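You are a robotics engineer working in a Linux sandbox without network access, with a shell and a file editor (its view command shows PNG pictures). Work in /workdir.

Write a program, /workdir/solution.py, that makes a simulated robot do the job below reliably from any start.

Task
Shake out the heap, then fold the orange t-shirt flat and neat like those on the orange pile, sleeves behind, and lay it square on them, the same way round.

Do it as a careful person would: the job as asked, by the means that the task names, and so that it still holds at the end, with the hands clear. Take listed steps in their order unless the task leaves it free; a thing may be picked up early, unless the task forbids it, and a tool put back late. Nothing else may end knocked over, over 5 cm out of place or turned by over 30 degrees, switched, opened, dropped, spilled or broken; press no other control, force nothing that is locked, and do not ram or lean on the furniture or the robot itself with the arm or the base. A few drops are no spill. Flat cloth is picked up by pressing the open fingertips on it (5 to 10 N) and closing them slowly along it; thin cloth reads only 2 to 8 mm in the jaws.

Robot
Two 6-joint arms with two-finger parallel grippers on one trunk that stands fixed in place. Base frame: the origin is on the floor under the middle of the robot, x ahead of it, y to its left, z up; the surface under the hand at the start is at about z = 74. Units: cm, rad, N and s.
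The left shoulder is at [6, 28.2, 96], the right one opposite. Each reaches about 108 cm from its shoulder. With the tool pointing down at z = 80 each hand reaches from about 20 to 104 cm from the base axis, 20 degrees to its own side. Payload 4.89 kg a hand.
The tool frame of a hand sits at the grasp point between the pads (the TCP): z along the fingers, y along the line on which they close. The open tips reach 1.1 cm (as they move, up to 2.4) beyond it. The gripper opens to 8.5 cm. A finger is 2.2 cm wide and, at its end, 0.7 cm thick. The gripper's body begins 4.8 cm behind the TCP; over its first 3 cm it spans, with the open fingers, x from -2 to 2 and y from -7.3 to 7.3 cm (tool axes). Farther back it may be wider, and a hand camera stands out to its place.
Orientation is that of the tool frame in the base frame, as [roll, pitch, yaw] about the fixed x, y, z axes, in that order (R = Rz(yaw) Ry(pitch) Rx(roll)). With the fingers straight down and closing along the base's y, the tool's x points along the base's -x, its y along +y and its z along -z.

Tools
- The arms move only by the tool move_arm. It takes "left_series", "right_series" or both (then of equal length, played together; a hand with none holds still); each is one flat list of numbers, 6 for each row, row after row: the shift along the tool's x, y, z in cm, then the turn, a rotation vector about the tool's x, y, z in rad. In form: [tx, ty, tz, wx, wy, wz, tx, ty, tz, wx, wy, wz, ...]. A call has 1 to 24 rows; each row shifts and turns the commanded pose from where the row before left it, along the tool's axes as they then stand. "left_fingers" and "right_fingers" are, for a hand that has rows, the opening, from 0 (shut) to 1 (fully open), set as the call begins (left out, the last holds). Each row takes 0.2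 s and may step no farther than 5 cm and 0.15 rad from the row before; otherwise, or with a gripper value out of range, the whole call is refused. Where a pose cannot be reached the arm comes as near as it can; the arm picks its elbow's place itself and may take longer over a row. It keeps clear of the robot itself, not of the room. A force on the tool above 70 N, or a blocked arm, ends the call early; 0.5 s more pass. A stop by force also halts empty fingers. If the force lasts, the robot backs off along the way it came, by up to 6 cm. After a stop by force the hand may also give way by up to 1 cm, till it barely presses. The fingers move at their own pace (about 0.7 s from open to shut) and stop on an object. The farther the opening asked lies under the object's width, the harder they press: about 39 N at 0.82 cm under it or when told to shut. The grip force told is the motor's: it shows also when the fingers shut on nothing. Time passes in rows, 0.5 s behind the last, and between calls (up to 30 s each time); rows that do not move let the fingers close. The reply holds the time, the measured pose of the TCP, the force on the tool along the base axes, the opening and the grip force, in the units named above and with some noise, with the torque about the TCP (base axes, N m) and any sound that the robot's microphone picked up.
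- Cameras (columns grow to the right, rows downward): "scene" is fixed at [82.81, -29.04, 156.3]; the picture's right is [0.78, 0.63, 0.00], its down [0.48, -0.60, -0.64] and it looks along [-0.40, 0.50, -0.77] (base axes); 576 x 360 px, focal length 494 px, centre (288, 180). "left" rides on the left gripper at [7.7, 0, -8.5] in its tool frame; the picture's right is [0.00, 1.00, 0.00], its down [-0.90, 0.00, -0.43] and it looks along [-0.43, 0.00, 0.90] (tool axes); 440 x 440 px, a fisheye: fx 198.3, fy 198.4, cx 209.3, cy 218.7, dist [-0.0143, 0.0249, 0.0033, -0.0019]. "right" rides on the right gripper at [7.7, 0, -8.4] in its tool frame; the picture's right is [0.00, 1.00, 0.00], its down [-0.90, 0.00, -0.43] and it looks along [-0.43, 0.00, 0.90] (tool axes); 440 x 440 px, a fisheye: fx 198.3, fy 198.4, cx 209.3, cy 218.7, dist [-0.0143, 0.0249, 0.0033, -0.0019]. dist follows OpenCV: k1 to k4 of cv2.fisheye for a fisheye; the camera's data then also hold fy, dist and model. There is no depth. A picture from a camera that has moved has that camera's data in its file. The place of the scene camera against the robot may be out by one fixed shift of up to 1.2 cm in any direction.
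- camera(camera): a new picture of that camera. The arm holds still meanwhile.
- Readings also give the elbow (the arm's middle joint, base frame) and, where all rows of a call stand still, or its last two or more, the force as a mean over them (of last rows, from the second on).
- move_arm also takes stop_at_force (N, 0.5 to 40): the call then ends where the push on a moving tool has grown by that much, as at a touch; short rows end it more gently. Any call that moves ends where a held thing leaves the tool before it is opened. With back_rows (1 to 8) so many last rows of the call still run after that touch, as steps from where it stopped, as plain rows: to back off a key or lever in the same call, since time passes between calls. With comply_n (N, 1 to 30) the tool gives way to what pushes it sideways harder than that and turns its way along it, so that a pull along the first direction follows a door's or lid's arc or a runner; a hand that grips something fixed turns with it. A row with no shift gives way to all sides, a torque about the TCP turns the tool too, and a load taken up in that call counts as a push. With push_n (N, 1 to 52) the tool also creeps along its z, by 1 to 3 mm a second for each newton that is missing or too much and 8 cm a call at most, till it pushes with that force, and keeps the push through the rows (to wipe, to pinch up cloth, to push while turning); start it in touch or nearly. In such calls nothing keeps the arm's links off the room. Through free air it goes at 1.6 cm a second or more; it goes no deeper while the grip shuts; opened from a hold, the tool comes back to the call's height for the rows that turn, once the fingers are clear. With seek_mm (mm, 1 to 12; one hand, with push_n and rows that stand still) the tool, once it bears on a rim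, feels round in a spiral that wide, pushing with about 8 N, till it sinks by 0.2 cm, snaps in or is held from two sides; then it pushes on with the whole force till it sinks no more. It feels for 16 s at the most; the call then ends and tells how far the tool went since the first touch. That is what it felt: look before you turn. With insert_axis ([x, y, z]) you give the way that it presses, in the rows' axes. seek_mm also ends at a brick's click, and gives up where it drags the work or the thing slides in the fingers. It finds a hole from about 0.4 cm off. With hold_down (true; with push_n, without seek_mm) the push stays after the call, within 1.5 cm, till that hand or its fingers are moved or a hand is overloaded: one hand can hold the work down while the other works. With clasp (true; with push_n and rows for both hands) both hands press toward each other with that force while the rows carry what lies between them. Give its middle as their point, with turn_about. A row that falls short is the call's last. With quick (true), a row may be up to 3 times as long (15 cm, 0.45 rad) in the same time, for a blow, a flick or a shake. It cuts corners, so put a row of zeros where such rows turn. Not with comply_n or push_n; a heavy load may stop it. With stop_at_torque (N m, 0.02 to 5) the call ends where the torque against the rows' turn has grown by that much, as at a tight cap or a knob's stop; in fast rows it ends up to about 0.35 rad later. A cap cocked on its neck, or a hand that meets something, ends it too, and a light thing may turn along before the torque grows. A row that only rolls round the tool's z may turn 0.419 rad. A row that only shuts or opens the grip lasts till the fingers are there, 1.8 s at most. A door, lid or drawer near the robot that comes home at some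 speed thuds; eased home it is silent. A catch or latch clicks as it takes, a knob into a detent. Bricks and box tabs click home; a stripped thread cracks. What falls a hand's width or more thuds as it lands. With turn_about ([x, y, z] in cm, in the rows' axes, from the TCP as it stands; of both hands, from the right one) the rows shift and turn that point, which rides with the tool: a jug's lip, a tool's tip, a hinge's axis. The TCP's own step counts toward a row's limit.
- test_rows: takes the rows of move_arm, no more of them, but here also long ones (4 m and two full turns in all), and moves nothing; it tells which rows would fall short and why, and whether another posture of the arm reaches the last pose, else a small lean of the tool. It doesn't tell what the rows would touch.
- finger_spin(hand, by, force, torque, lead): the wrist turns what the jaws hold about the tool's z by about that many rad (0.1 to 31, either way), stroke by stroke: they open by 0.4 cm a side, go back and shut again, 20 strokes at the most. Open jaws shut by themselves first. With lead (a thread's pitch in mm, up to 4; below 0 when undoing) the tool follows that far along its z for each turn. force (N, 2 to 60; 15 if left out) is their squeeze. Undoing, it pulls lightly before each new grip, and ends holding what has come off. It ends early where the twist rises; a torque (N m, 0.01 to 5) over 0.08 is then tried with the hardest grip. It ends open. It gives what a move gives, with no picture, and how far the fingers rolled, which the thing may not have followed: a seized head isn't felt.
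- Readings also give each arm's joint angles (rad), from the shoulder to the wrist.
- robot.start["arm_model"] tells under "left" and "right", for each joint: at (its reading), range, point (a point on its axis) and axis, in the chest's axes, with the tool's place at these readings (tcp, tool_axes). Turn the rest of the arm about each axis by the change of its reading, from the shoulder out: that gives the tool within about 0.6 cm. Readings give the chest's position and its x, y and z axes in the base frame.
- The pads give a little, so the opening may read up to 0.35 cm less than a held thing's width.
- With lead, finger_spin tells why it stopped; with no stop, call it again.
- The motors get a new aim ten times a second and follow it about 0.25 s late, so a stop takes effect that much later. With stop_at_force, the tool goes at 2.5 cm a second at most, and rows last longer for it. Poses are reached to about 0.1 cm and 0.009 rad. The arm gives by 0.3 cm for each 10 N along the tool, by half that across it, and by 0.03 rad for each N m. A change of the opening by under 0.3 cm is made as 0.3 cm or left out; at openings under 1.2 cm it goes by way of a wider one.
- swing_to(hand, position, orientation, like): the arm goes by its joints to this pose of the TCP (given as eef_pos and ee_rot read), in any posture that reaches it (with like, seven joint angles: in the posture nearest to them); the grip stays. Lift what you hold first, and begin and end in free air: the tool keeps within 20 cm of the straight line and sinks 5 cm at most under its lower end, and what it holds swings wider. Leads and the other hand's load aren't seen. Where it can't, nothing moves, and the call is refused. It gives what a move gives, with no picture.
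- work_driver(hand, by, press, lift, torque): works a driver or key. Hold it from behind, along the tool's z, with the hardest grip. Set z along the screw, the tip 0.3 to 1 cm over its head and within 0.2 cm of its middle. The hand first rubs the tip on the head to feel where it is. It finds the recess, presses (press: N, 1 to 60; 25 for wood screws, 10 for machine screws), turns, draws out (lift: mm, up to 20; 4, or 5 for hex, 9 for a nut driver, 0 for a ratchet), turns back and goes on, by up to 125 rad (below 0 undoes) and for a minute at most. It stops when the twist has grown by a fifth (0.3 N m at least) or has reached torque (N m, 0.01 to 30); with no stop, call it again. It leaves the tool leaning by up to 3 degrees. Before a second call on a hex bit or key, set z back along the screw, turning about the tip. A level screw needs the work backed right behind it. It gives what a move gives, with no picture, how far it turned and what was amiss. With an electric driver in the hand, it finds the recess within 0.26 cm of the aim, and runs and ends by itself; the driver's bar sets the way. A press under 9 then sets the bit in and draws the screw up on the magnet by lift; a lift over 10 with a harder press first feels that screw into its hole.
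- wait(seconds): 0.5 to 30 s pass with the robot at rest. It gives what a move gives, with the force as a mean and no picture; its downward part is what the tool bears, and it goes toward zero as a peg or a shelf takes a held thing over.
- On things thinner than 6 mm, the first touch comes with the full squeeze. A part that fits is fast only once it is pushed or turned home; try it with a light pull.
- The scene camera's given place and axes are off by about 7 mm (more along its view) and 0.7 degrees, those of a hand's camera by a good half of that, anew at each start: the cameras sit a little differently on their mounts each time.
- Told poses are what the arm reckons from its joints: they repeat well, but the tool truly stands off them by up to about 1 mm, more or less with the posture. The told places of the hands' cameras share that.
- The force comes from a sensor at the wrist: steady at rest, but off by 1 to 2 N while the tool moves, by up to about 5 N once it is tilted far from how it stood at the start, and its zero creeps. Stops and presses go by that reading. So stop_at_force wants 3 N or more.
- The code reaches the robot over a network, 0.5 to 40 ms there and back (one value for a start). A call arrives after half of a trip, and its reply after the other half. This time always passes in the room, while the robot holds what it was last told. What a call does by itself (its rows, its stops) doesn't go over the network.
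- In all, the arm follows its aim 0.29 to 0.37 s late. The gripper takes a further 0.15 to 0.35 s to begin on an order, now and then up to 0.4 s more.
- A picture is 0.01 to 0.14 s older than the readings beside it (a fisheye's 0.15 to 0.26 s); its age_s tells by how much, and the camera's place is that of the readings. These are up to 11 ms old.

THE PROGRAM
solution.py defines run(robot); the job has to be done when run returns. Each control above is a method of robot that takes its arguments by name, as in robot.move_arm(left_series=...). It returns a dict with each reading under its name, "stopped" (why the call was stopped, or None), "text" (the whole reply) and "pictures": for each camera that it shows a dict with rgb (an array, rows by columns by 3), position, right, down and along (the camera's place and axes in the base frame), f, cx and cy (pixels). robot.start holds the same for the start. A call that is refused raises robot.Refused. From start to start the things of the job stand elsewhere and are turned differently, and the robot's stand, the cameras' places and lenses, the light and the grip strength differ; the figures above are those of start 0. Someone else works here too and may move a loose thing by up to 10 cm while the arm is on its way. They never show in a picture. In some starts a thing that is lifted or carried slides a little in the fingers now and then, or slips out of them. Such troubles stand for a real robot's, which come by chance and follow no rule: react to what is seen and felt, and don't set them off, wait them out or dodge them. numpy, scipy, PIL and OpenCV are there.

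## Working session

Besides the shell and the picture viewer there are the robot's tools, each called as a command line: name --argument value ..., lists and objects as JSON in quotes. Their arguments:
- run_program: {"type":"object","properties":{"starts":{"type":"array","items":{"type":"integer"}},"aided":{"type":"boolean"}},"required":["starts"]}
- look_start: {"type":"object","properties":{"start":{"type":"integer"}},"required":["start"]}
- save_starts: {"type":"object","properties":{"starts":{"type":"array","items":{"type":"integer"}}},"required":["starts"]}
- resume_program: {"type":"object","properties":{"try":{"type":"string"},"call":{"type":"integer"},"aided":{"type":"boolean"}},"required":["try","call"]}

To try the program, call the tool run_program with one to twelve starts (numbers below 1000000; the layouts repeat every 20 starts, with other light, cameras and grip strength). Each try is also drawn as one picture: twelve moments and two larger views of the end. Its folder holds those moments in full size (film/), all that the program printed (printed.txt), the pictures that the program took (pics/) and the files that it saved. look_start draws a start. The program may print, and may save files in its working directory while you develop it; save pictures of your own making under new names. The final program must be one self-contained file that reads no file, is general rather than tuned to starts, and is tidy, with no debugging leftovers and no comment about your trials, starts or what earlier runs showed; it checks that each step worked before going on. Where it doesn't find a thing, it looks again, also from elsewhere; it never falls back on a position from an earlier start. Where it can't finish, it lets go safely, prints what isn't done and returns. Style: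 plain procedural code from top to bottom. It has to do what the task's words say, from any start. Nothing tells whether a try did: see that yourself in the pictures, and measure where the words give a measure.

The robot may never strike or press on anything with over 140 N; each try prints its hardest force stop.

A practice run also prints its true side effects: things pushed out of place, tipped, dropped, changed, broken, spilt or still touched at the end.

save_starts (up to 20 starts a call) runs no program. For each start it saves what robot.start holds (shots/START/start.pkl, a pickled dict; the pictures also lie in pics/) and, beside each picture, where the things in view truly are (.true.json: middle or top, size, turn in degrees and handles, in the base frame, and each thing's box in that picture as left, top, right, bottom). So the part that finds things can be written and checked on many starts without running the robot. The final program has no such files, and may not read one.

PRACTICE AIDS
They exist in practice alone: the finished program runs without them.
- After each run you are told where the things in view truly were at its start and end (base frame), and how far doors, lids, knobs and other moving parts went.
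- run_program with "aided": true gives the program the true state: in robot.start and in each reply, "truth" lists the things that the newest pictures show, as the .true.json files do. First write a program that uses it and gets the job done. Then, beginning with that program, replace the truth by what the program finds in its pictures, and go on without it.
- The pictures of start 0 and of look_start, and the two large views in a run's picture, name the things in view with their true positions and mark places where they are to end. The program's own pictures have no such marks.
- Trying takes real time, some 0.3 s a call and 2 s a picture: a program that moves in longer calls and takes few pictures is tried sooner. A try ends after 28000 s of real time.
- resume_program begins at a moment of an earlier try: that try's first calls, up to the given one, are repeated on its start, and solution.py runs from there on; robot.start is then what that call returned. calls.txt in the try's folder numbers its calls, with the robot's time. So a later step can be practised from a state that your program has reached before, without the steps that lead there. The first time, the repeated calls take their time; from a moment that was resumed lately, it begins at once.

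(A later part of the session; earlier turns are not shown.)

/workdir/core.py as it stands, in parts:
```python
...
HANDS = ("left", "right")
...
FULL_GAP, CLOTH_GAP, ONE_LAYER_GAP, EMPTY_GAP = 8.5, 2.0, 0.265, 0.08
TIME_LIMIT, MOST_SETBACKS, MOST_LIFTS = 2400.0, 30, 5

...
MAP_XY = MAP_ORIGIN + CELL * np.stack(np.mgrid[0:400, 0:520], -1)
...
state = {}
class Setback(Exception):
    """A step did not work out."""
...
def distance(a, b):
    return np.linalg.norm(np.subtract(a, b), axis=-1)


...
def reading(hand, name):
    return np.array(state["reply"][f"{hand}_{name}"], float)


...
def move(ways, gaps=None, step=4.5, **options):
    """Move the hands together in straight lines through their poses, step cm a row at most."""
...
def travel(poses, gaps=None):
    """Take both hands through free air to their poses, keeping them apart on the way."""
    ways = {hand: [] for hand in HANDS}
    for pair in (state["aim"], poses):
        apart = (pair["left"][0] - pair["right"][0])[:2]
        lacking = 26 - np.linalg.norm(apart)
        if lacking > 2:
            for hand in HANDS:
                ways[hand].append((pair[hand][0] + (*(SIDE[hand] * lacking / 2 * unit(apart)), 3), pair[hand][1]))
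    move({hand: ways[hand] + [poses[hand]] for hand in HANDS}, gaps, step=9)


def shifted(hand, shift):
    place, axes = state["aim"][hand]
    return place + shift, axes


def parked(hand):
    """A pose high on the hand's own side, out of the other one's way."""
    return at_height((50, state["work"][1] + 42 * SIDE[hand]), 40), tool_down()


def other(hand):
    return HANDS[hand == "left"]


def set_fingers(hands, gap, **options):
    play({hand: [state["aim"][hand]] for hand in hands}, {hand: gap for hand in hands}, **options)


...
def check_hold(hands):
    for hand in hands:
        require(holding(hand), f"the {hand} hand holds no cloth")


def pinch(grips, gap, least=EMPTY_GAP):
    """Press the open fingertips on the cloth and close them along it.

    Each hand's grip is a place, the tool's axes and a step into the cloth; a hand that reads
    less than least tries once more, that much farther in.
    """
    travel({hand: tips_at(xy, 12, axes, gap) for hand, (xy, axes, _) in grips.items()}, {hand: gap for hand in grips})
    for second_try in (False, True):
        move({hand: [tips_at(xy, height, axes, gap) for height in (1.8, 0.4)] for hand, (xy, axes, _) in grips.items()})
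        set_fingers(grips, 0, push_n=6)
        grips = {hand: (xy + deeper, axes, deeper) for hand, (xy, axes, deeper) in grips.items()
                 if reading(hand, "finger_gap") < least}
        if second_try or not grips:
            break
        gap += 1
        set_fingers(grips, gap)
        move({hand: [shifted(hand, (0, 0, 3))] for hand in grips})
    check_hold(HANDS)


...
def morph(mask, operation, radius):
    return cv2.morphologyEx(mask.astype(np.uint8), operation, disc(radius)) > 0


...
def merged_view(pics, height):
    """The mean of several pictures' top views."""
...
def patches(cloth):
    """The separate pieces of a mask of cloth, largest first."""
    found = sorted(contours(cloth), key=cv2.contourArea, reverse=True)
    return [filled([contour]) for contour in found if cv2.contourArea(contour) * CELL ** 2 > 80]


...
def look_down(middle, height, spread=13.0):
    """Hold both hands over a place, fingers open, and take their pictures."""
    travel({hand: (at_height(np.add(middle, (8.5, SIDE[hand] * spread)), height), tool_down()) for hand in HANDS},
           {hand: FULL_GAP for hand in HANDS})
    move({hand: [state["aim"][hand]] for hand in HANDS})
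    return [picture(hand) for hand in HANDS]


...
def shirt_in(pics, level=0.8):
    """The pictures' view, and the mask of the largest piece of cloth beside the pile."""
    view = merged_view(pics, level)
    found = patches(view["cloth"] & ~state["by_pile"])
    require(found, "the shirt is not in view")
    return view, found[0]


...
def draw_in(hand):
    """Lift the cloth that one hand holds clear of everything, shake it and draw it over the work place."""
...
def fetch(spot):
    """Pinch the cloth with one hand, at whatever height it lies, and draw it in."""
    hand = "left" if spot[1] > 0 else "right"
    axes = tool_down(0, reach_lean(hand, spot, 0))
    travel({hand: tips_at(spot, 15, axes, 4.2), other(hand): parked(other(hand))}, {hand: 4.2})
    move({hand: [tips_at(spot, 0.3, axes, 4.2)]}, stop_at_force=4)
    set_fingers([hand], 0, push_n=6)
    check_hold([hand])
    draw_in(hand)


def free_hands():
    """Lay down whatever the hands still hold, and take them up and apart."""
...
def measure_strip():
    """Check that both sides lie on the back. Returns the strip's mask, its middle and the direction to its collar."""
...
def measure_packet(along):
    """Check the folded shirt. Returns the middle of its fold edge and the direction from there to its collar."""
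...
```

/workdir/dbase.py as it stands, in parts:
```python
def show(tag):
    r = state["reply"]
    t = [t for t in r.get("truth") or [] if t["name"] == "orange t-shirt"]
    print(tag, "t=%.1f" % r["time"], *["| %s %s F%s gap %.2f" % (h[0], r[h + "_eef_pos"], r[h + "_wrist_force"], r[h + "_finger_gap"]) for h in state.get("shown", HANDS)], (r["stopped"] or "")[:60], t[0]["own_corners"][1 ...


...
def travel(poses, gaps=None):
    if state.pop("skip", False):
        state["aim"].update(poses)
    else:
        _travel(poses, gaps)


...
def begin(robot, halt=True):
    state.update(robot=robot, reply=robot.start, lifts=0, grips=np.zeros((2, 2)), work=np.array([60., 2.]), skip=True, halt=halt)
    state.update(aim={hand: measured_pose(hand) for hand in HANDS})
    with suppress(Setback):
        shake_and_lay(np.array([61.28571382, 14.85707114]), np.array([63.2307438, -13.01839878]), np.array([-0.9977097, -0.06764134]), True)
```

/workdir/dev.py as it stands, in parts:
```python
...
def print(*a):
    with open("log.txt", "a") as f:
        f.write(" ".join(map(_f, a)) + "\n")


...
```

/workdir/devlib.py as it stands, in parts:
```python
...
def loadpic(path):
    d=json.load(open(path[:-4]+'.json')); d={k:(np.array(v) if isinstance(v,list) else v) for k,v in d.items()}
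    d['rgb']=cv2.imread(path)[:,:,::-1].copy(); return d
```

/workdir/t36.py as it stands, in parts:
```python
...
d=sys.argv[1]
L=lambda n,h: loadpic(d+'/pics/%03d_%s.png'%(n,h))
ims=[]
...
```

resume_program --try "045_start133" --call 111

```text
start 133: the program ran to its end; ended at 211 s after 21 calls; force stops 0; side effects: te shirt is still touched; picture: runs/047_start133/film.png
truly, at the start (base frame, cm): orange t-shirt middle [54.1, 0.5, 77.6], its own corners (two of the hem, then the upper outer ends) [[60.2, 0.7, 74.4], [54.5, 0.2, 74.3], [50.8, 9.8, 74.3], [58.5, -6.6, 74.3]], the middle of its top edge [45.8, 1.9, 74.2], 19% lying open; clamp board middle [58.5, -33.5, 76.9], turned -90.0 degrees; blue clamp bar middle [74.7, -33.5, 74.7], turned -90.0 degrees; yellow napkin middle [57.4, 45.8, 76.1], its own corners [[53.3, 51.2, 74.0], [49.5, 39.9, 75.0], [55.0, 38.0, 74.1], [69.3, 56.1, 74.1]], 26% lying open; shallow wooden tray middle [89.5, -36.6, 76.2], turned -92.0 degrees; black knob nut middle [63.0, -52.7, 74.8], turned 90.0 degrees; black knob nut middle [69.5, -52.7, 74.8], turned 90.0 degrees; folded orange t-shirt middle [84.5, 46.9, 77.1], turned -82.0 degrees; round blue block middle [55.0, -53.5, 74.8], turned 90.0 degrees; folded orange t-shirt middle [85.6, 47.9, 75.0], turned -85.0 degrees
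truly, at the end (base frame, cm): orange t-shirt middle [43.0, 1.2, 75.0], its own corners (two of the hem, then the upper outer ends) [[63.6, -4.7, 74.9], [43.2, 16.4, 75.2], [37.0, 22.8, 74.6], [39.1, -20.9, 74.1]], the middle of its top edge [45.0, 2.0, 74.6], 53% lying open; clamp board middle [58.5, -33.5, 76.9], turned -90.0 degrees; blue clamp bar middle [74.7, -33.5, 74.7], turned -90.0 degrees; yellow napkin middle [57.4, 45.8, 76.1], its own corners [[53.3, 51.2, 74.0], [49.5, 39.9, 75.0], [55.0, 38.0, 74.1], [69.3, 56.1, 74.1]], 26% lying open; shallow wooden tray middle [89.5, -36.6, 76.2], turned -92.0 degrees
up t=199.8 | l [61.03, 15.23, 77.57] F[-3.2, 0.9, -2.0] gap 0.32  
up t=200.8 | l [60.85, 15.25, 78.27] F[-6.7, 2.7, -9.0] gap 0.32  
down t=201.9 | l [61.12, 15.17, 77.23] F[-2.2, 1.0, 0.4] gap 0.32  
drag t=202.9 | l [59.21, 15.17, 77.33] F[1.1, -0.1, 0.7] gap 0.32  
drag t=204.0 | l [57.39, 15.2, 77.26] F[6.7, 0.0, -0.7] gap 0.35  
drag t=205.0 | l [55.73, 15.26, 77.27] F[18.1, 2.0, -2.9] gap 0.35  
drag t=206.0 | l [53.76, 15.21, 77.3] F[18.0, 1.6, -3.1] gap 0.35  
drag t=207.1 | l [51.84, 15.25, 77.31] F[18.0, 0.4, -3.2] gap 0.35  
drag t=208.1 | l [49.77, 15.21, 77.3] F[17.8, 0.4, -3.0] gap 0.35  
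drag t=209.1 | l [47.81, 15.2, 77.28] F[18.1, 0.2, -2.0] gap 0.35  
drag t=210.2 | l [45.8, 15.22, 77.18] F[17.8, 0.5, -2.9] gap 0.35  
drag t=211.2 | l [43.19, 15.26, 77.19] F[1.1, -0.1, 0.6] gap 0.29
```

```bash
cd /workdir
python3 - <<'E'
s=open('core.py').read()
s=s.replace('''    move({hand: ways[hand] + [poses[hand]] for hand in HANDS}, gaps, step=9)
''','''    move({hand: ways[hand] + [poses[hand]] for hand in HANDS}, gaps, step=9)
    state["unloaded"] = {hand: reading(hand, "wrist_force") for hand in HANDS}
''')
s=s.replace('''def pinch(grips, gap, least=EMPTY_GAP):
''','''def load_on(hand):
    return distance(reading(hand, "wrist_force"), state["unloaded"][hand])


def check_loose(hands):
    """Lift freshly pinched cloth a little. If it is caught on the table, draw it along till it comes free."""
    check_hold(hands)
    move({hand: [shifted(hand, (0, 0, 2))] for hand in hands})
    hand = max(hands, key=load_on)
    if load_on(hand) < CAUGHT_LOAD:
        return
    set_fingers([other(hand)], 4.2)
    move({other(hand): [shifted(other(hand), (0, 0, 12)), parked(other(hand))]})
    move({hand: [shifted(hand, (0, 0, -1.5)), shifted(hand, (-7, 0, -1.5))]}, step=2)
    while load_on(hand) > CAUGHT_LOAD and reading(hand, "eef_pos")[0] > 32:
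        move({hand: [shifted(hand, (-4, 0, 0))]}, step=2)
    raise Setback("the cloth was caught on the table")


def pinch(grips, gap, least=EMPTY_GAP):
''')
s=s.replace('''        move({hand: [shifted(hand, (0, 0, 3))] for hand in grips})
    check_hold(HANDS)
''','''        move({hand: [shifted(hand, (0, 0, 3))] for hand in grips})
    check_loose(HANDS)
''')
s=s.replace('''    check_hold([hand])
    draw_in(hand)
''','''    check_loose([hand])
    draw_in(hand)
''')
s=s.replace('''TIME_LIMIT, MOST_SETBACKS''','''CAUGHT_LOAD = 6.0
TIME_LIMIT, MOST_SETBACKS''',1)
s=s.replace("> 0.868","> 0.88")
open('core.py','w').write(s)
E
diff core_v8.py core.py
sed -i 's/        state\["aim"\].update(poses)/        state["aim"].update(poses); state["unloaded"] = {hand: reading(hand, "wrist_force") for hand in HANDS}/' dbase.py
cat > d3.py <<'E'


def run(robot):
    state.update(verbose="m")
    begin(robot, False)
    state.update(verbose=None)
    free_hands()
    show("freed")
    state.update(by_pile=np.zeros(MAP_XY.shape[:2], bool))
    look_down(state["work"], 42)
E
cat core.py dbase.py d3.py > solution.py
```

```text
23a24
> CAUGHT_LOAD = 6.0
176a178
>     state["unloaded"] = {hand: reading(hand, "wrist_force") for hand in HANDS}
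205a208,226
> def load_on(hand):
>     return distance(reading(hand, "wrist_force"), state["unloaded"][hand])
> 
> 
> def check_loose(hands):
>     """Lift freshly pinched cloth a little. If it is caught on the table, draw it along till it comes free."""
>     check_hold(hands)
>     move({hand: [shifted(hand, (0, 0, 2))] for hand in hands})
>     hand = max(hands, key=load_on)
>     if load_on(hand) < CAUGHT_LOAD:
>         return
>     set_fingers([other(hand)], 4.2)
>     move({other(hand): [shifted(other(hand), (0, 0, 12)), parked(other(hand))]})
>     move({hand: [shifted(hand, (0, 0, -1.5)), shifted(hand, (-7, 0, -1.5))]}, step=2)
>     while load_on(hand) > CAUGHT_LOAD and reading(hand, "eef_pos")[0] > 32:
>         move({hand: [shifted(hand, (-4, 0, 0))]}, step=2)
>     raise Setback("the cloth was caught on the table")
> 
> 
223c244
<     check_hold(HANDS)
---
>     check_loose(HANDS)
571c592
<     check_hold([hand])
---
>     check_loose([hand])
943c964
<     require(squareness(from_above) > 0.868, "the shirt has lost its square shape")
---
>     require(squareness(from_above) > 0.88, "the shirt has lost its square shape")
```

resume_program --try "045_start133" --call 111

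```text
start 133: the program ran to its end; ended at 226 s after 24 calls; force stops 0; side effects: none; picture: runs/048_start133/film.png
truly, at the start (base frame, cm): orange t-shirt middle [54.1, 0.5, 77.6], its own corners (two of the hem, then the upper outer ends) [[60.2, 0.7, 74.4], [54.5, 0.2, 74.3], [50.8, 9.8, 74.3], [58.5, -6.6, 74.3]], the middle of its top edge [45.8, 1.9, 74.2], 19% lying open; clamp board middle [58.5, -33.5, 76.9], turned -90.0 degrees; blue clamp bar middle [74.7, -33.5, 74.7], turned -90.0 degrees; yellow napkin middle [57.4, 45.8, 76.1], its own corners [[53.3, 51.2, 74.0], [49.5, 39.9, 75.0], [55.0, 38.0, 74.1], [69.3, 56.1, 74.1]], 26% lying open; shallow wooden tray middle [89.5, -36.6, 76.2], turned -92.0 degrees; black knob nut middle [63.0, -52.7, 74.8], turned 90.0 degrees; black knob nut middle [69.5, -52.7, 74.8], turned 90.0 degrees; folded orange t-shirt middle [84.5, 46.9, 77.1], turned -82.0 degrees; round blue block middle [55.0, -53.5, 74.8], turned 90.0 degrees; folded orange t-shirt middle [85.6, 47.9, 75.0], turned -85.0 degrees
truly, at the end (base frame, cm): orange t-shirt middle [54.6, 1.6, 75.6], its own corners (two of the hem, then the upper outer ends) [[67.8, 2.1, 74.4], [78.1, 2.2, 76.6], [45.1, 2.2, 78.3], [47.2, -5.6, 74.3]], the middle of its top edge [36.9, 10.2, 75.9], 41% lying open
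m t=187.9 | l [61.27, 15.11, 76.69] F[0.2, 0.0, 5.2] gap 4.29 | r [63.18, -13.32, 76.7] F[1.2, 1.4, 5.4] gap 4.23  
m t=193.6 | l [61.1, 15.13, 76.9] F[-2.8, 1.4, 4.6] gap 0.32 | r [63.2, -13.33, 76.9] F[0.3, 0.5, 5.9] gap 0.49  
m t=194.4 | l [60.83, 15.25, 78.27] F[-6.3, 2.7, -8.0] gap 0.32 | r [63.2, -13.33, 78.69] F[1.3, 1.0, -0.2] gap 0.43  
m t=195.8 | l [60.82, 15.26, 78.27] F[-6.3, 2.6, -8.4] gap 0.32 | r [63.2, -13.33, 78.69] F[1.2, 0.9, -0.1] gap 4.23  
m t=199.7 | l [60.83, 15.26, 78.27] F[-6.4, 2.7, -8.1] gap 0.32 | r [49.96, -39.98, 113.82] F[1.3, 0.7, 0.5] gap 4.23  
m t=201.3 | l [54.78, 15.17, 77.4] F[18.0, 1.9, -1.5] gap 0.52 | r [49.99, -39.97, 113.78] F[0.8, 0.9, 0.3] gap 4.23  
m t=202.4 | l [50.82, 15.19, 77.37] F[18.6, 0.1, 0.0] gap 0.52 | r [50.0, -39.98, 113.78] F[0.8, 1.1, 0.5] gap 4.23  
m t=203.4 | l [46.89, 15.21, 77.37] F[18.5, 0.2, -0.6] gap 0.52 | r [50.0, -39.98, 113.78] F[0.8, 0.9, 0.2] gap 4.23  
m t=204.4 | l [42.24, 15.25, 77.23] F[0.8, 0.1, 0.5] gap 0.29 | r [49.95, -39.97, 113.79] F[1.7, 0.8, 0.4] gap 4.23  
freed t=222.7 | l [76.67, 6.6, 104.42] F[0.4, 0.5, -0.6] gap 4.21 | r [49.92, -39.89, 113.82] F[1.2, 1.8, 1.4] gap 4.23
```

```bash
cd /workdir
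cp core.py core_v9.py
cat > d4.py <<'E'


import sys as _sys
TIME_LIMIT, MOST_SETBACKS = 200.0, 1
_move, _require = move, require


def log(*a):
    with open("log.txt", "a") as f:
        print(*a, file=f)


def move(ways, gaps=None, step=4.5, **options):
    _move(ways, gaps, step, **options)
    if _sys._getframe(1).f_code.co_name == "check_loose":
        log("TUG", _sys._getframe(3).f_code.co_name, "%.0f" % state["reply"]["time"], *["%.1f" % load_on(h) for h in ways])


def require(condition, trouble):
    fr = _sys._getframe(1)
    if fr.f_code.co_name.startswith(("measure_", "fold_second")):
        log("check", fr.f_code.co_name, bool(condition), *["%s=%s" % (k, np.round(v, 2)) for k, v in fr.f_locals.items() if k in ("size", "length", "extent", "hem_edge", "misfit")])
    _require(condition, trouble)


def measure_pile():
    raise Setback("stop here")
E
cat core.py d4.py > solution.py; python3 -c "import solution"
```

```text
(no output)
```

run_program --starts '[140,141,145,146,148,150,151,158]'

```text
start 140: the program ran to its end; ended at 142 s after 88 calls; force stops 0; side effects: none; picture: runs/049_start140/film.png
truly, at the start (base frame, cm): orange t-shirt middle [54.8, 1.5, 77.6], its own corners (two of the hem, then the upper outer ends) [[48.8, 1.3, 74.4], [54.5, 1.8, 74.3], [58.2, -7.8, 74.3], [50.5, 8.6, 74.3]], the middle of its top edge [63.2, 0.1, 74.4], 19% lying open; clamp board middle [58.5, -33.5, 76.9], turned -90.0 degrees; blue clamp bar middle [74.7, -33.5, 74.7], turned -90.0 degrees; yellow napkin middle [57.4, 45.8, 76.1], its own corners [[53.3, 51.2, 74.0], [49.5, 39.9, 75.0], [55.0, 38.0, 74.1], [69.3, 56.1, 74.1]], 26% lying open; round blue block middle [55.0, -53.5, 74.8], turned 90.0 degrees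; black knob nut middle [63.0, -52.7, 74.8], turned 90.0 degrees
truly, at the end (base frame, cm): orange t-shirt middle [49.6, -1.9, 75.5], its own corners (two of the hem, then the upper outer ends) [[47.8, -13.0, 74.8], [53.1, -12.5, 74.7], [46.1, -2.7, 76.1], [53.9, -4.8, 75.1]], the middle of its top edge [50.4, -12.7, 74.4], 25% lying open; clamp board middle [58.5, -33.5, 76.9], turned -90.0 degrees
Setback: stop here.
Not done: the shirt is not laid square on the pile.

start 141: the program ran to its end; ended at 134 s after 89 calls; force stops 0; side effects: none; picture: runs/049_start141/film.png
truly, at the start (base frame, cm): orange t-shirt middle [59.8, -8.5, 77.6], its own corners (two of the hem, then the upper outer ends) [[53.8, -8.7, 74.4], [59.5, -8.2, 74.3], [63.2, -17.8, 74.3], [55.5, -1.4, 74.3]], the middle of its top edge [68.2, -9.9, 74.4], 19% lying open; yellow napkin middle [62.4, 35.8, 76.1], its own corners [[58.3, 41.2, 74.0], [54.5, 29.9, 75.0], [60.0, 28.0, 74.1], [74.3, 46.1, 74.1]], 26% lying open; clamp board middle [63.5, -43.5, 76.9], turned -90.0 degrees; folded orange t-shirt middle [89.7, 33.7, 77.1], turned -78.0 degrees
truly, at the end (base frame, cm): orange t-shirt middle [49.1, -10.9, 75.4], its own corners (two of the hem, then the upper outer ends) [[46.3, -19.9, 75.2], [52.6, -21.2, 77.7], [46.4, -11.4, 75.6], [54.1, -12.2, 75.1]], the middle of its top edge [49.4, -21.1, 74.2], 26% lying open; clamp board middle [63.5, -43.5, 76.9], turned -90.0 degrees
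Setback: the folded shirt is not the pile's size.
Not done: the shirt is not folded or laid on the pile.

start 145: the program ran to its end; ended at 181 s after 110 calls; force stops 0; side effects: none; picture: runs/049_start145/film.png
truly, at the start (base frame, cm): orange t-shirt middle [54.1, -9.5, 77.6], its own corners (two of the hem, then the upper outer ends) [[60.3, -9.2, 74.4], [54.5, -9.8, 74.3], [50.8, -0.2, 74.3], [58.5, -16.5, 74.3]], the middle of its top edge [45.8, -8.1, 74.2], 19% lying open; clamp board middle [58.5, -43.5, 76.9], turned -90.0 degrees; blue clamp bar middle [74.7, -43.5, 74.7], turned -90.0 degrees; black knob nut middle [63.0, -62.7, 74.8], turned 90.0 degrees; yellow napkin middle [57.4, 35.8, 76.1], its own corners [[53.3, 41.2, 74.0], [49.5, 29.9, 75.0], [55.0, 28.0, 74.1], [69.3, 46.1, 74.1]], 26% lying open; round blue block middle [55.0, -63.5, 74.8], turned 90.0 degrees; black knob nut middle [69.5, -62.7, 74.8], turned 90.0 degrees; folded orange t-shirt middle [84.0, 36.2, 77.1], turned -81.0 degrees; folded orange t-shirt middle [85.1, 37.3, 75.0], turned -83.0 degrees; shallow wooden tray middle [91.1, -44.8, 76.2], turned -86.0 degrees
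truly, at the end (base frame, cm): orange t-shirt middle [50.3, -9.4, 75.5], its own corners (two of the hem, then the upper outer ends) [[47.0, -19.6, 76.7], [57.0, -18.9, 76.7], [46.6, -9.2, 75.5], [54.1, -11.8, 74.9]], the middle of its top edge [51.6, -20.5, 74.4], 27% lying open; clamp board middle [58.5, -43.5, 76.9], turned -90.0 degrees
Setback: stop here.
Not done: the shirt is not laid square on the pile.

start 146: the program ran to its end; ended at 209 s after 121 calls; force stops 0; side effects: none; picture: runs/049_start146/film.png
truly, at the start (base frame, cm): orange t-shirt middle [54.8, -3.5, 77.6], its own corners (two of the hem, then the upper outer ends) [[48.8, -3.7, 74.4], [54.5, -3.2, 74.3], [58.2, -12.8, 74.3], [50.5, 3.6, 74.3]], the middle of its top edge [63.2, -4.9, 74.4], 19% lying open; clamp board middle [58.5, -38.5, 76.9], turned -90.0 degrees; yellow napkin middle [57.4, 40.8, 76.1], its own corners [[53.3, 46.2, 74.0], [49.5, 34.9, 75.0], [55.0, 33.0, 74.1], [69.3, 51.1, 74.1]], 26% lying open; folded orange t-shirt middle [85.2, 38.3, 77.1], turned -90.0 degrees; blue clamp bar middle [74.7, -38.5, 74.7], turned -90.0 degrees; folded orange t-shirt middle [86.2, 38.6, 75.0], turned -93.0 degrees
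truly, at the end (base frame, cm): orange t-shirt middle [54.5, 4.6, 74.7], its own corners (two of the hem, then the upper outer ends) [[32.9, 20.4, 74.8], [32.6, -11.4, 74.3], [60.6, -14.4, 74.3], [62.3, 19.2, 74.8]], the middle of its top edge [74.6, 4.6, 74.4], 92% lying open
Setback: the shirt would not lie flat in time.
Not done: the shirt is not shaken out, folded or laid on the pile.

start 148: the program ran to its end; ended at 143 s after 89 calls; force stops 0; side effects: none; picture: runs/049_start148/film.png
truly, at the start (base frame, cm): orange t-shirt middle [54.8, 6.5, 77.6], its own corners (two of the hem, then the upper outer ends) [[48.8, 6.3, 74.4], [54.5, 6.8, 74.3], [58.2, -2.8, 74.3], [50.5, 13.6, 74.3]], the middle of its top edge [63.2, 5.1, 74.4], 19% lying open; yellow napkin middle [57.4, 50.8, 76.1], its own corners [[53.3, 56.2, 74.0], [49.5, 44.9, 75.0], [55.0, 43.0, 74.1], [69.3, 61.1, 74.1]], 26% lying open; folded orange t-shirt middle [84.0, 48.8, 77.1], turned -83.0 degrees; folded orange t-shirt middle [85.2, 49.7, 75.0], turned -86.0 degrees; clamp board middle [58.5, -28.5, 76.9], turned -90.0 degrees; blue clamp bar middle [74.7, -28.5, 74.7], turned -90.0 degrees
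truly, at the end (base frame, cm): orange t-shirt middle [50.4, 5.3, 75.5], its own corners (two of the hem, then the upper outer ends) [[48.6, -2.2, 76.5], [52.8, -0.8, 78.0], [47.5, 4.9, 75.5], [55.0, 2.7, 74.8]], the middle of its top edge [51.0, -5.7, 74.4], 27% lying open; clamp board middle [58.5, -28.5, 76.9], turned -90.0 degrees
Setback: stop here.
Not done: the shirt is not laid square on the pile.

start 150: the program ran to its end; ended at 168 s after 104 calls; force stops 0; side effects: none; picture: runs/049_start150/film.png
truly, at the start (base frame, cm): orange t-shirt middle [54.1, 0.5, 77.6], its own corners (two of the hem, then the upper outer ends) [[60.2, 0.8, 74.4], [54.5, 0.2, 74.3], [50.8, 9.8, 74.3], [58.5, -6.5, 74.3]], the middle of its top edge [45.8, 1.9, 74.2], 19% lying open; blue clamp bar middle [74.7, -33.5, 74.7], turned -90.0 degrees; clamp board middle [58.5, -33.5, 76.9], turned -90.0 degrees; black knob nut middle [69.5, -52.7, 74.8], turned 90.0 degrees; black knob nut middle [63.0, -52.7, 74.8], turned 90.0 degrees; round blue block middle [55.0, -53.5, 74.8], turned 90.0 degrees; shallow wooden tray middle [89.9, -32.3, 76.2], turned -86.0 degrees; yellow napkin middle [57.4, 45.8, 76.1], its own corners [[53.3, 51.2, 74.0], [49.5, 39.9, 75.0], [55.0, 38.0, 74.1], [69.3, 56.1, 74.1]], 26% lying open; folded orange t-shirt middle [84.8, 47.1, 77.1], turned -98.0 degrees; folded orange t-shirt middle [85.8, 46.7, 75.0], turned -100.0 degrees
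truly, at the end (base frame, cm): orange t-shirt middle [49.6, 0.3, 75.4], its own corners (two of the hem, then the upper outer ends) [[45.4, -10.6, 75.9], [53.0, -4.5, 78.1], [46.2, -1.1, 75.6], [53.7, -2.5, 74.7]], the middle of its top edge [50.2, -10.9, 74.4], 28% lying open; clamp board middle [58.5, -33.5, 76.9], turned -90.0 degrees
Setback: stop here.
Not done: the shirt is not laid square on the pile.

start 151: the program ran to its end; ended at 176 s after 107 calls; force stops 0; side effects: none; picture: runs/049_start151/film.png
truly, at the start (base frame, cm): orange t-shirt middle [59.1, -4.5, 77.6], its own corners (two of the hem, then the upper outer ends) [[65.2, -4.3, 74.4], [59.5, -4.8, 74.3], [55.8, 4.8, 74.3], [63.5, -11.6, 74.3]], the middle of its top edge [50.8, -3.1, 74.2], 19% lying open; clamp board middle [63.5, -38.5, 76.9], turned -90.0 degrees; yellow napkin middle [62.4, 40.8, 76.1], its own corners [[58.3, 46.2, 74.0], [54.5, 34.9, 75.0], [60.0, 33.0, 74.1], [74.3, 51.1, 74.1]], 26% lying open; folded orange t-shirt middle [88.5, 40.4, 77.1], turned -89.0 degrees; folded orange t-shirt middle [89.5, 40.8, 75.0], turned -92.0 degrees; blue clamp bar middle [79.7, -38.5, 74.7], turned -90.0 degrees; round blue block middle [60.0, -58.5, 74.8], turned 90.0 degrees; black knob nut middle [68.0, -57.7, 74.8], turned 90.0 degrees; black knob nut middle [74.5, -57.7, 74.8], turned 90.0 degrees
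truly, at the end (base frame, cm): orange t-shirt middle [49.8, -4.4, 75.4], its own corners (two of the hem, then the upper outer ends) [[48.4, -10.6, 76.6], [54.1, -8.7, 78.4], [45.7, -5.5, 76.0], [53.7, -6.8, 74.8]], the middle of its top edge [51.3, -15.4, 74.3], 26% lying open; clamp board middle [63.5, -38.5, 76.9], turned -90.0 degrees
Setback: stop here.
Not done: the shirt is not laid square on the pile.

start 158: the program ran to its end; ended at 168 s after 103 calls; force stops 0; side effects: none; picture: runs/049_start158/film.png
truly, at the start (base frame, cm): orange t-shirt middle [54.1, 5.5, 77.6], its own corners (two of the hem, then the upper outer ends) [[60.2, 5.7, 74.4], [54.5, 5.2, 74.3], [50.8, 14.8, 74.3], [58.5, -1.6, 74.3]], the middle of its top edge [45.8, 6.9, 74.2], 19% lying open; yellow napkin middle [57.4, 50.8, 76.1], its own corners [[53.3, 56.2, 74.0], [49.5, 44.9, 75.0], [55.0, 43.0, 74.1], [69.3, 61.1, 74.1]], 26% lying open; clamp board middle [58.5, -28.5, 76.9], turned -90.0 degrees; folded orange t-shirt middle [82.7, 49.6, 77.1], turned -86.0 degrees; folded orange t-shirt middle [83.9, 50.3, 75.0], turned -89.0 degrees; blue clamp bar middle [74.7, -28.5, 74.7], turned -90.0 degrees
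truly, at the end (base frame, cm): orange t-shirt middle [49.2, 5.3, 75.5], its own corners (two of the hem, then the upper outer ends) [[47.4, 1.1, 77.5], [52.4, -0.1, 79.2], [45.0, 4.3, 75.0], [53.2, 2.2, 74.9]], the middle of its top edge [48.7, -6.0, 74.4], 27% lying open; clamp board middle [58.5, -28.5, 76.9], turned -90.0 degrees
Setback: stop here.
Not done: the shirt is not laid square on the pile.
```

```bash
cd /workdir; cp core.py solution.py; for d in runs/049_start*; do echo "== $d"; grep TUG $d/log.txt | awk '{printf "%s:%s/%s ", substr($2,1,4), $4, $5}'; echo; grep check $d/log.txt | sed 's/^check //' | tr '\n' ';'; echo; done
```

```text
== runs/049_start140
hang:1.2/0.2 hang:0.8/1.3 hang:0.6/1.0 turn:0.6/0.8 turn:0.8/0.2 
measure_folded_side True;fold_second_side True hem_edge=25.16;measure_strip True size=[18.78 44.25];measure_packet True misfit=0.11 length=21.09 extent=8.95;measure_packet True misfit=0.11 length=21.09 extent=8.95;
== runs/049_start141
hang:0.5/0.9 hang:1.0/1.4 hang:0.2/0.5 turn:0.8/0.4 turn:0.9/1.4 
measure_folded_side True;fold_second_side True hem_edge=24.83;measure_strip True size=[43.75 19.25];measure_packet True misfit=0.23 length=20.25 extent=9.5;measure_packet False misfit=0.23 length=20.25 extent=9.5;
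== runs/049_start145
hang:0.6/0.5 hang:0.7/0.5 hang:1.5/1.2 hang:0.3/1.3 turn:1.2/1.9 turn:0.8/0.8 
measure_folded_side True;fold_second_side True hem_edge=24.63;measure_strip True size=[19.32 43.54];measure_packet True misfit=0.19 length=21.13 extent=9.4;measure_packet True misfit=0.19 length=21.13 extent=9.4;
== runs/049_start146
hang:0.3/0.8 spre:0.5/ hang:0.2/1.0 hang:0.4/1.2 hang:0.7/0.6 hang:1.3/0.5 hang:0.7/0.7 

== runs/049_start148
hang:0.8/0.2 hang:0.4/0.6 hang:0.5/0.4 turn:0.6/0.5 turn:0.6/0.3 
measure_folded_side True;fold_second_side True hem_edge=23.89;measure_strip True size=[19.3  43.49];measure_packet True misfit=0.19 length=20.49 extent=9.4;measure_packet True misfit=0.19 length=20.49 extent=9.4;
== runs/049_start150
hang:1.0/0.6 hang:1.5/0.4 hang:1.0/0.7 hang:1.4/0.9 turn:1.6/1.1 turn:1.5/0.7 
measure_folded_side True;fold_second_side True hem_edge=25.53;measure_strip True size=[43.11 19.58];measure_packet True misfit=0.18 length=21.12 extent=9.51;measure_packet True misfit=0.18 length=21.12 extent=9.51;
== runs/049_start151
hang:1.2/0.9 hang:1.3/1.2 hang:1.1/1.3 hang:1.2/0.6 turn:0.8/1.4 turn:1.1/1.1 
measure_folded_side True;fold_second_side True hem_edge=24.09;measure_strip True size=[18.65 43.3 ];measure_packet True misfit=0.18 length=20.51 extent=9.16;measure_packet True misfit=0.18 length=20.51 extent=9.16;
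== runs/049_start158
hang:0.5/0.3 hang:0.4/0.8 hang:1.2/0.7 hang:3.2/0.7 turn:0.5/0.4 turn:0.9/0.6 
measure_folded_side True;fold_second_side True hem_edge=24.96;measure_strip True size=[42.91 18.38];measure_packet True misfit=0.18 length=20.66 extent=9.3;measure_packet True misfit=0.18 length=20.66 extent=9.3;
```

```bash
cd /workdir; cat t25.py; diff core_v7.py core_v8.py | head -80
```

```text
"""replay packet and pile checks from the pictures alone"""
import sys,glob,cv2,pickle,numpy as np,core as C
from devlib import loadpic,save
def replay(d):
    fs=sorted(glob.glob(d+'/pics/*_left.png')); P=[loadpic(f) for f in fs]; N=[int(f.split('/')[-1].split('_')[0]) for f in fs]
    o=np.argsort(N); P=[P[i] for i in o]; N=[N[i] for i in o]
    right=lambda n: loadpic(glob.glob(d+'/pics/%03d_right.png'%(n+1))[0])
    v=C.merged_view([P[1],right(N[1]),P[2]],2.0); heap,pile=sorted(C.patches(v['cloth'])[:2],key=C.squareness)
    C.state.update(pile=C.MAP_XY[pile].mean(0),by_pile=C.morph(pile,cv2.MORPH_DILATE,2.0),work=np.array([56,0.]))
    ispile=[p['along'][0]>0.6 and p['position'][2]<115 for p in P]
    out=[]
    for i,p in enumerate(P):
        if abs(p['position'][2]-114.3)<0.5 and abs(p['along'][0]-0.43)<0.02 and i>3:
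            r=dict(d=d,n=N[i]); pics=[p,right(N[i])]; r['pkpics']=pics
            C.look_at_shirt=lambda m,h,level=0.8,q=[P[i-1],right(N[i-1])]: C.shirt_in(q,level)
            mask,mid,along=C.measure_strip(); r['strip']=C.bounding_box(mask)[2].max(),C.bounding_box(mask)[2].min()
            C.look_at_shirt=lambda m,h,level=0.8: C.shirt_in(pics,level)
            def req(c,t):
                L=sys._getframe(1).f_locals
                if 'length' in L: r.update(pk=L['length'],w=2*L['fit'][3],ext=L['extent']-L['fit'][3],mis=L['misfit'])
                if 'off' in L: r.update(off=L['off'],h1=L['height'])
                if 'local' in L and 'off' in L: r.update(lo=L['local'].min(0)+L['size']/2,hi=L['local'].max(0)-L['size']/2)
            old=C.require; C.require=req
            C.measure_packet(along)
            if i+4<len(P) and all(ispile[i+1:i+5]):
                r['before'],r['after']=P[i+1:i+3],P[i+3:i+5]
                C.look_at_pile=lambda: r['before']; C.press_on=lambda *a: 4.0; C.lift=lambda *a: None; C.state['reply']={'stopped':1}
                r['h0']=C.top_height(r['before'],C.state['pile'])
                m=C.measure_pile(); r['pile']=m
                C.look_at_pile=lambda: r['after']; C.check_on_pile(*m)
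            C.require=old; out.append(r)
    return out
if __name__=='__main__':
    from multiprocessing import Pool
    R=Pool(4).map(replay,sys.argv[1:],1); pickle.dump(R,open('replay.pkl','wb'))
    for rs in R:
        for r in rs:
            s='%s n%-4d strip %.1f %.1f pk %.1f w %.1f ext %.1f'%(r['d'].split('start')[-1],r['n'],*r['strip'],r['pk'],r['w'],r['ext'])
            if 'off' in r: s+=' | pile %s h %.1f -> %.1f off %s lo %s hi %s'%(np.round(r['pile'][0],1),r['h0'],r['h1'],np.round(r['off'],1),np.round(r['lo'],1),np.round(r['hi'],1))
            print(s)
6c6
< shaken out anew.
---
> shaken out anew, and the next attempt allows for the misses that were measured.
38a39,40
> # Where the print's tip lies against the pile's when the edges meet: toward the collar, and sideways.
> PRINT_OFFSET = np.array([1.2, 0.0])
455a458,464
> def look_down_on_pile():
>     """A picture from right above the pile, with the left hand turned so that its camera stands farthest out."""
>     move({"left": [(at_height((min(state["pile"][0] - 7, 84), state["pile"][1] - 3.3), 30), tool_down(-155))]}, step=10)
>     move({"left": [state["aim"]["left"]]})
>     return picture("left")
> 
> 
712c721
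<         if grips and state["lifts"] < MOST_LIFTS + {"corners": 0, "top": 2, "hem": 4}[held]:
---
>         if grips and state["lifts"] < MOST_LIFTS + {"corners": 0, "top": 4, "hem": 6}[held]:
807,808c816,817
<     start, half, roundness = hem + 2.6, (high - low) / 2 - 2.4, 6.3
<     end = 2 * (top - PACKET_LENGTH) - start - roundness
---
>     start, half, roundness = hem + 2.6, (high - low) / 2 - 2.4, 5.3
>     end = 2 * (top - PACKET_LENGTH + state["length_miss"]) - start - roundness
828a838
>     state["length_miss"] = np.clip(state["length_miss"] + 0.7 * (length - PACKET_LENGTH), -1.2, 1.2)
894c904
<     near, along = middle - size[0] / 2 * axes[0], direction(heading(axes[0]) + 2)
---
>     near, along = middle - (state["place_miss"] + (size[0] / 2, 0)) @ axes, direction(heading(axes[0]) + 2)
902c912
<     end = 6.6 + np.clip(4.0 * (reading("left", "finger_gap") - 0.8), -0.8, 1.0)
---
>     end = 5.9 + np.clip(4.0 * (reading("left", "finger_gap") - 0.8), -0.8, 1.0)
921c931
<     """Check that the shirt lies on the pile, with its print over the pile's and nothing standing out."""
---
>     """Check that the shirt lies on the pile, with its print over the pile's, nothing standing out and square."""
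926,927c936,938
<     off = axes @ (print_tip(view, pile_in(view), axes) - tip)
<     require(0 < off[0] < 2.6 and abs(off[1]) < 1.9, "the shirt does not lie square on the pile")
---
>     miss = axes @ (print_tip(view, pile_in(view), axes) - tip) - PRINT_OFFSET
>     state["place_miss"] = np.clip(state["place_miss"] + 0.5 * miss, -1.2, 1.2)
>     require(np.all(abs(miss) < (1.6, 1.9)), "the shirt does not lie over the pile's middle")
930a942,943
>     from_above = pile_in(merged_view([look_down_on_pile()], state["pile_height"] + 1))
>     require(squareness(from_above) > 0.868, "the shirt has lost its square shape")
937c950
<     state["aim"] = {hand: measured_pose(hand) for hand in HANDS}
---
>     state.update(aim={hand: measured_pose(hand) for hand in HANDS}, length_miss=0.0, place_miss=np.zeros(2))
```

```bash
cd /workdir; cat > t37.py <<'E'
"""packet lengths of every attempt, from the pictures alone"""
import sys,glob,cv2,numpy as np,core as C
from devlib import loadpic
def replay(d):
    fs=glob.glob(d+'/pics/*_left.png'); N=sorted(int(f.split('/')[-1].split('_')[0]) for f in fs)
    L=lambda n,h: loadpic(d+'/pics/%03d_%s.png'%(n,h)); P=[L(n,'left') for n in N]
    v=C.merged_view([P[1],L(N[1]+1,'right'),P[2]],2.0); heap,pile=sorted(C.patches(v['cloth'])[:2],key=C.squareness)
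    C.state.update(pile=C.MAP_XY[pile].mean(0),by_pile=C.morph(pile,cv2.MORPH_DILATE,2.0),work=np.array([56,0.]),length_miss=0.0)
    out=[]
    for i,p in enumerate(P):
        if abs(p['position'][2]-114.3)<0.5 and abs(p['along'][0]-0.43)<0.02 and i>3:
            r={}
            C.require=lambda c,t: r.update(pk=sys._getframe(1).f_locals.get('length',r.get('pk')))
            C.look_at_shirt=lambda m,h,level=0.8: C.shirt_in([P[i-1],L(N[i-1]+1,'right')],level)
            mask,mid,along=C.measure_strip()
            C.look_at_shirt=lambda m,h,level=0.8: C.shirt_in([p,L(N[i]+1,'right')],level)
            C.measure_packet(along); out.append(round(r['pk'],2))
    return d,out
if __name__=='__main__':
    from multiprocessing import Pool
    for d,o in Pool(4).map(replay,sys.argv[1:],1): print(d,*o)
E
python3 t37.py runs/044_start* runs/045_start1{22,23,24,27,29,32,34,35,36,37,39}
```

```text
runs/044_start100 21.32
runs/044_start101 21.67
runs/044_start102 21.73 21.87 21.59 21.47 21.48 21.3 21.49
runs/044_start103 22.34 22.91 22.9 23.1 22.06
runs/044_start104 21.82 21.62 21.74 21.74
runs/044_start105 21.91
runs/044_start106 22.03
runs/044_start108 21.41
runs/044_start109 21.96 22.08
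runs/044_start110 21.11
runs/044_start111 21.49
runs/044_start118 21.05
runs/045_start122 21.12
runs/045_start123 21.43
runs/045_start124 22.12 20.33
runs/045_start127 20.87 21.07
runs/045_start129 21.51 21.32
runs/045_start132 20.21 21.24
runs/045_start134 21.05
runs/045_start135 20.05 21.39 21.51
runs/045_start136 20.95
runs/045_start137 21.5
runs/045_start139 20.36 21.37 21.76
```

```bash
cd /workdir; sed -i 's|(high - low) / 2 - 2.4, 5.3|(high - low) / 2 - 2.4, 5.6|' core.py; cp core.py core_v9.py; cp core.py solution.py; diff core_v8.py solution.py | grep -c '^[<>]'; python3 -c "import solution"; python3 -m pyflakes solution.py 2>&1 | head; grep -n "open(\|log(" solution.py
```

```text
29
python3.13: No module named pyflakes
317:    red, yellow = np.log(rgb[..., 0] / rgb[..., 1]), np.log(rgb[..., 1] / rgb[..., 2])
```

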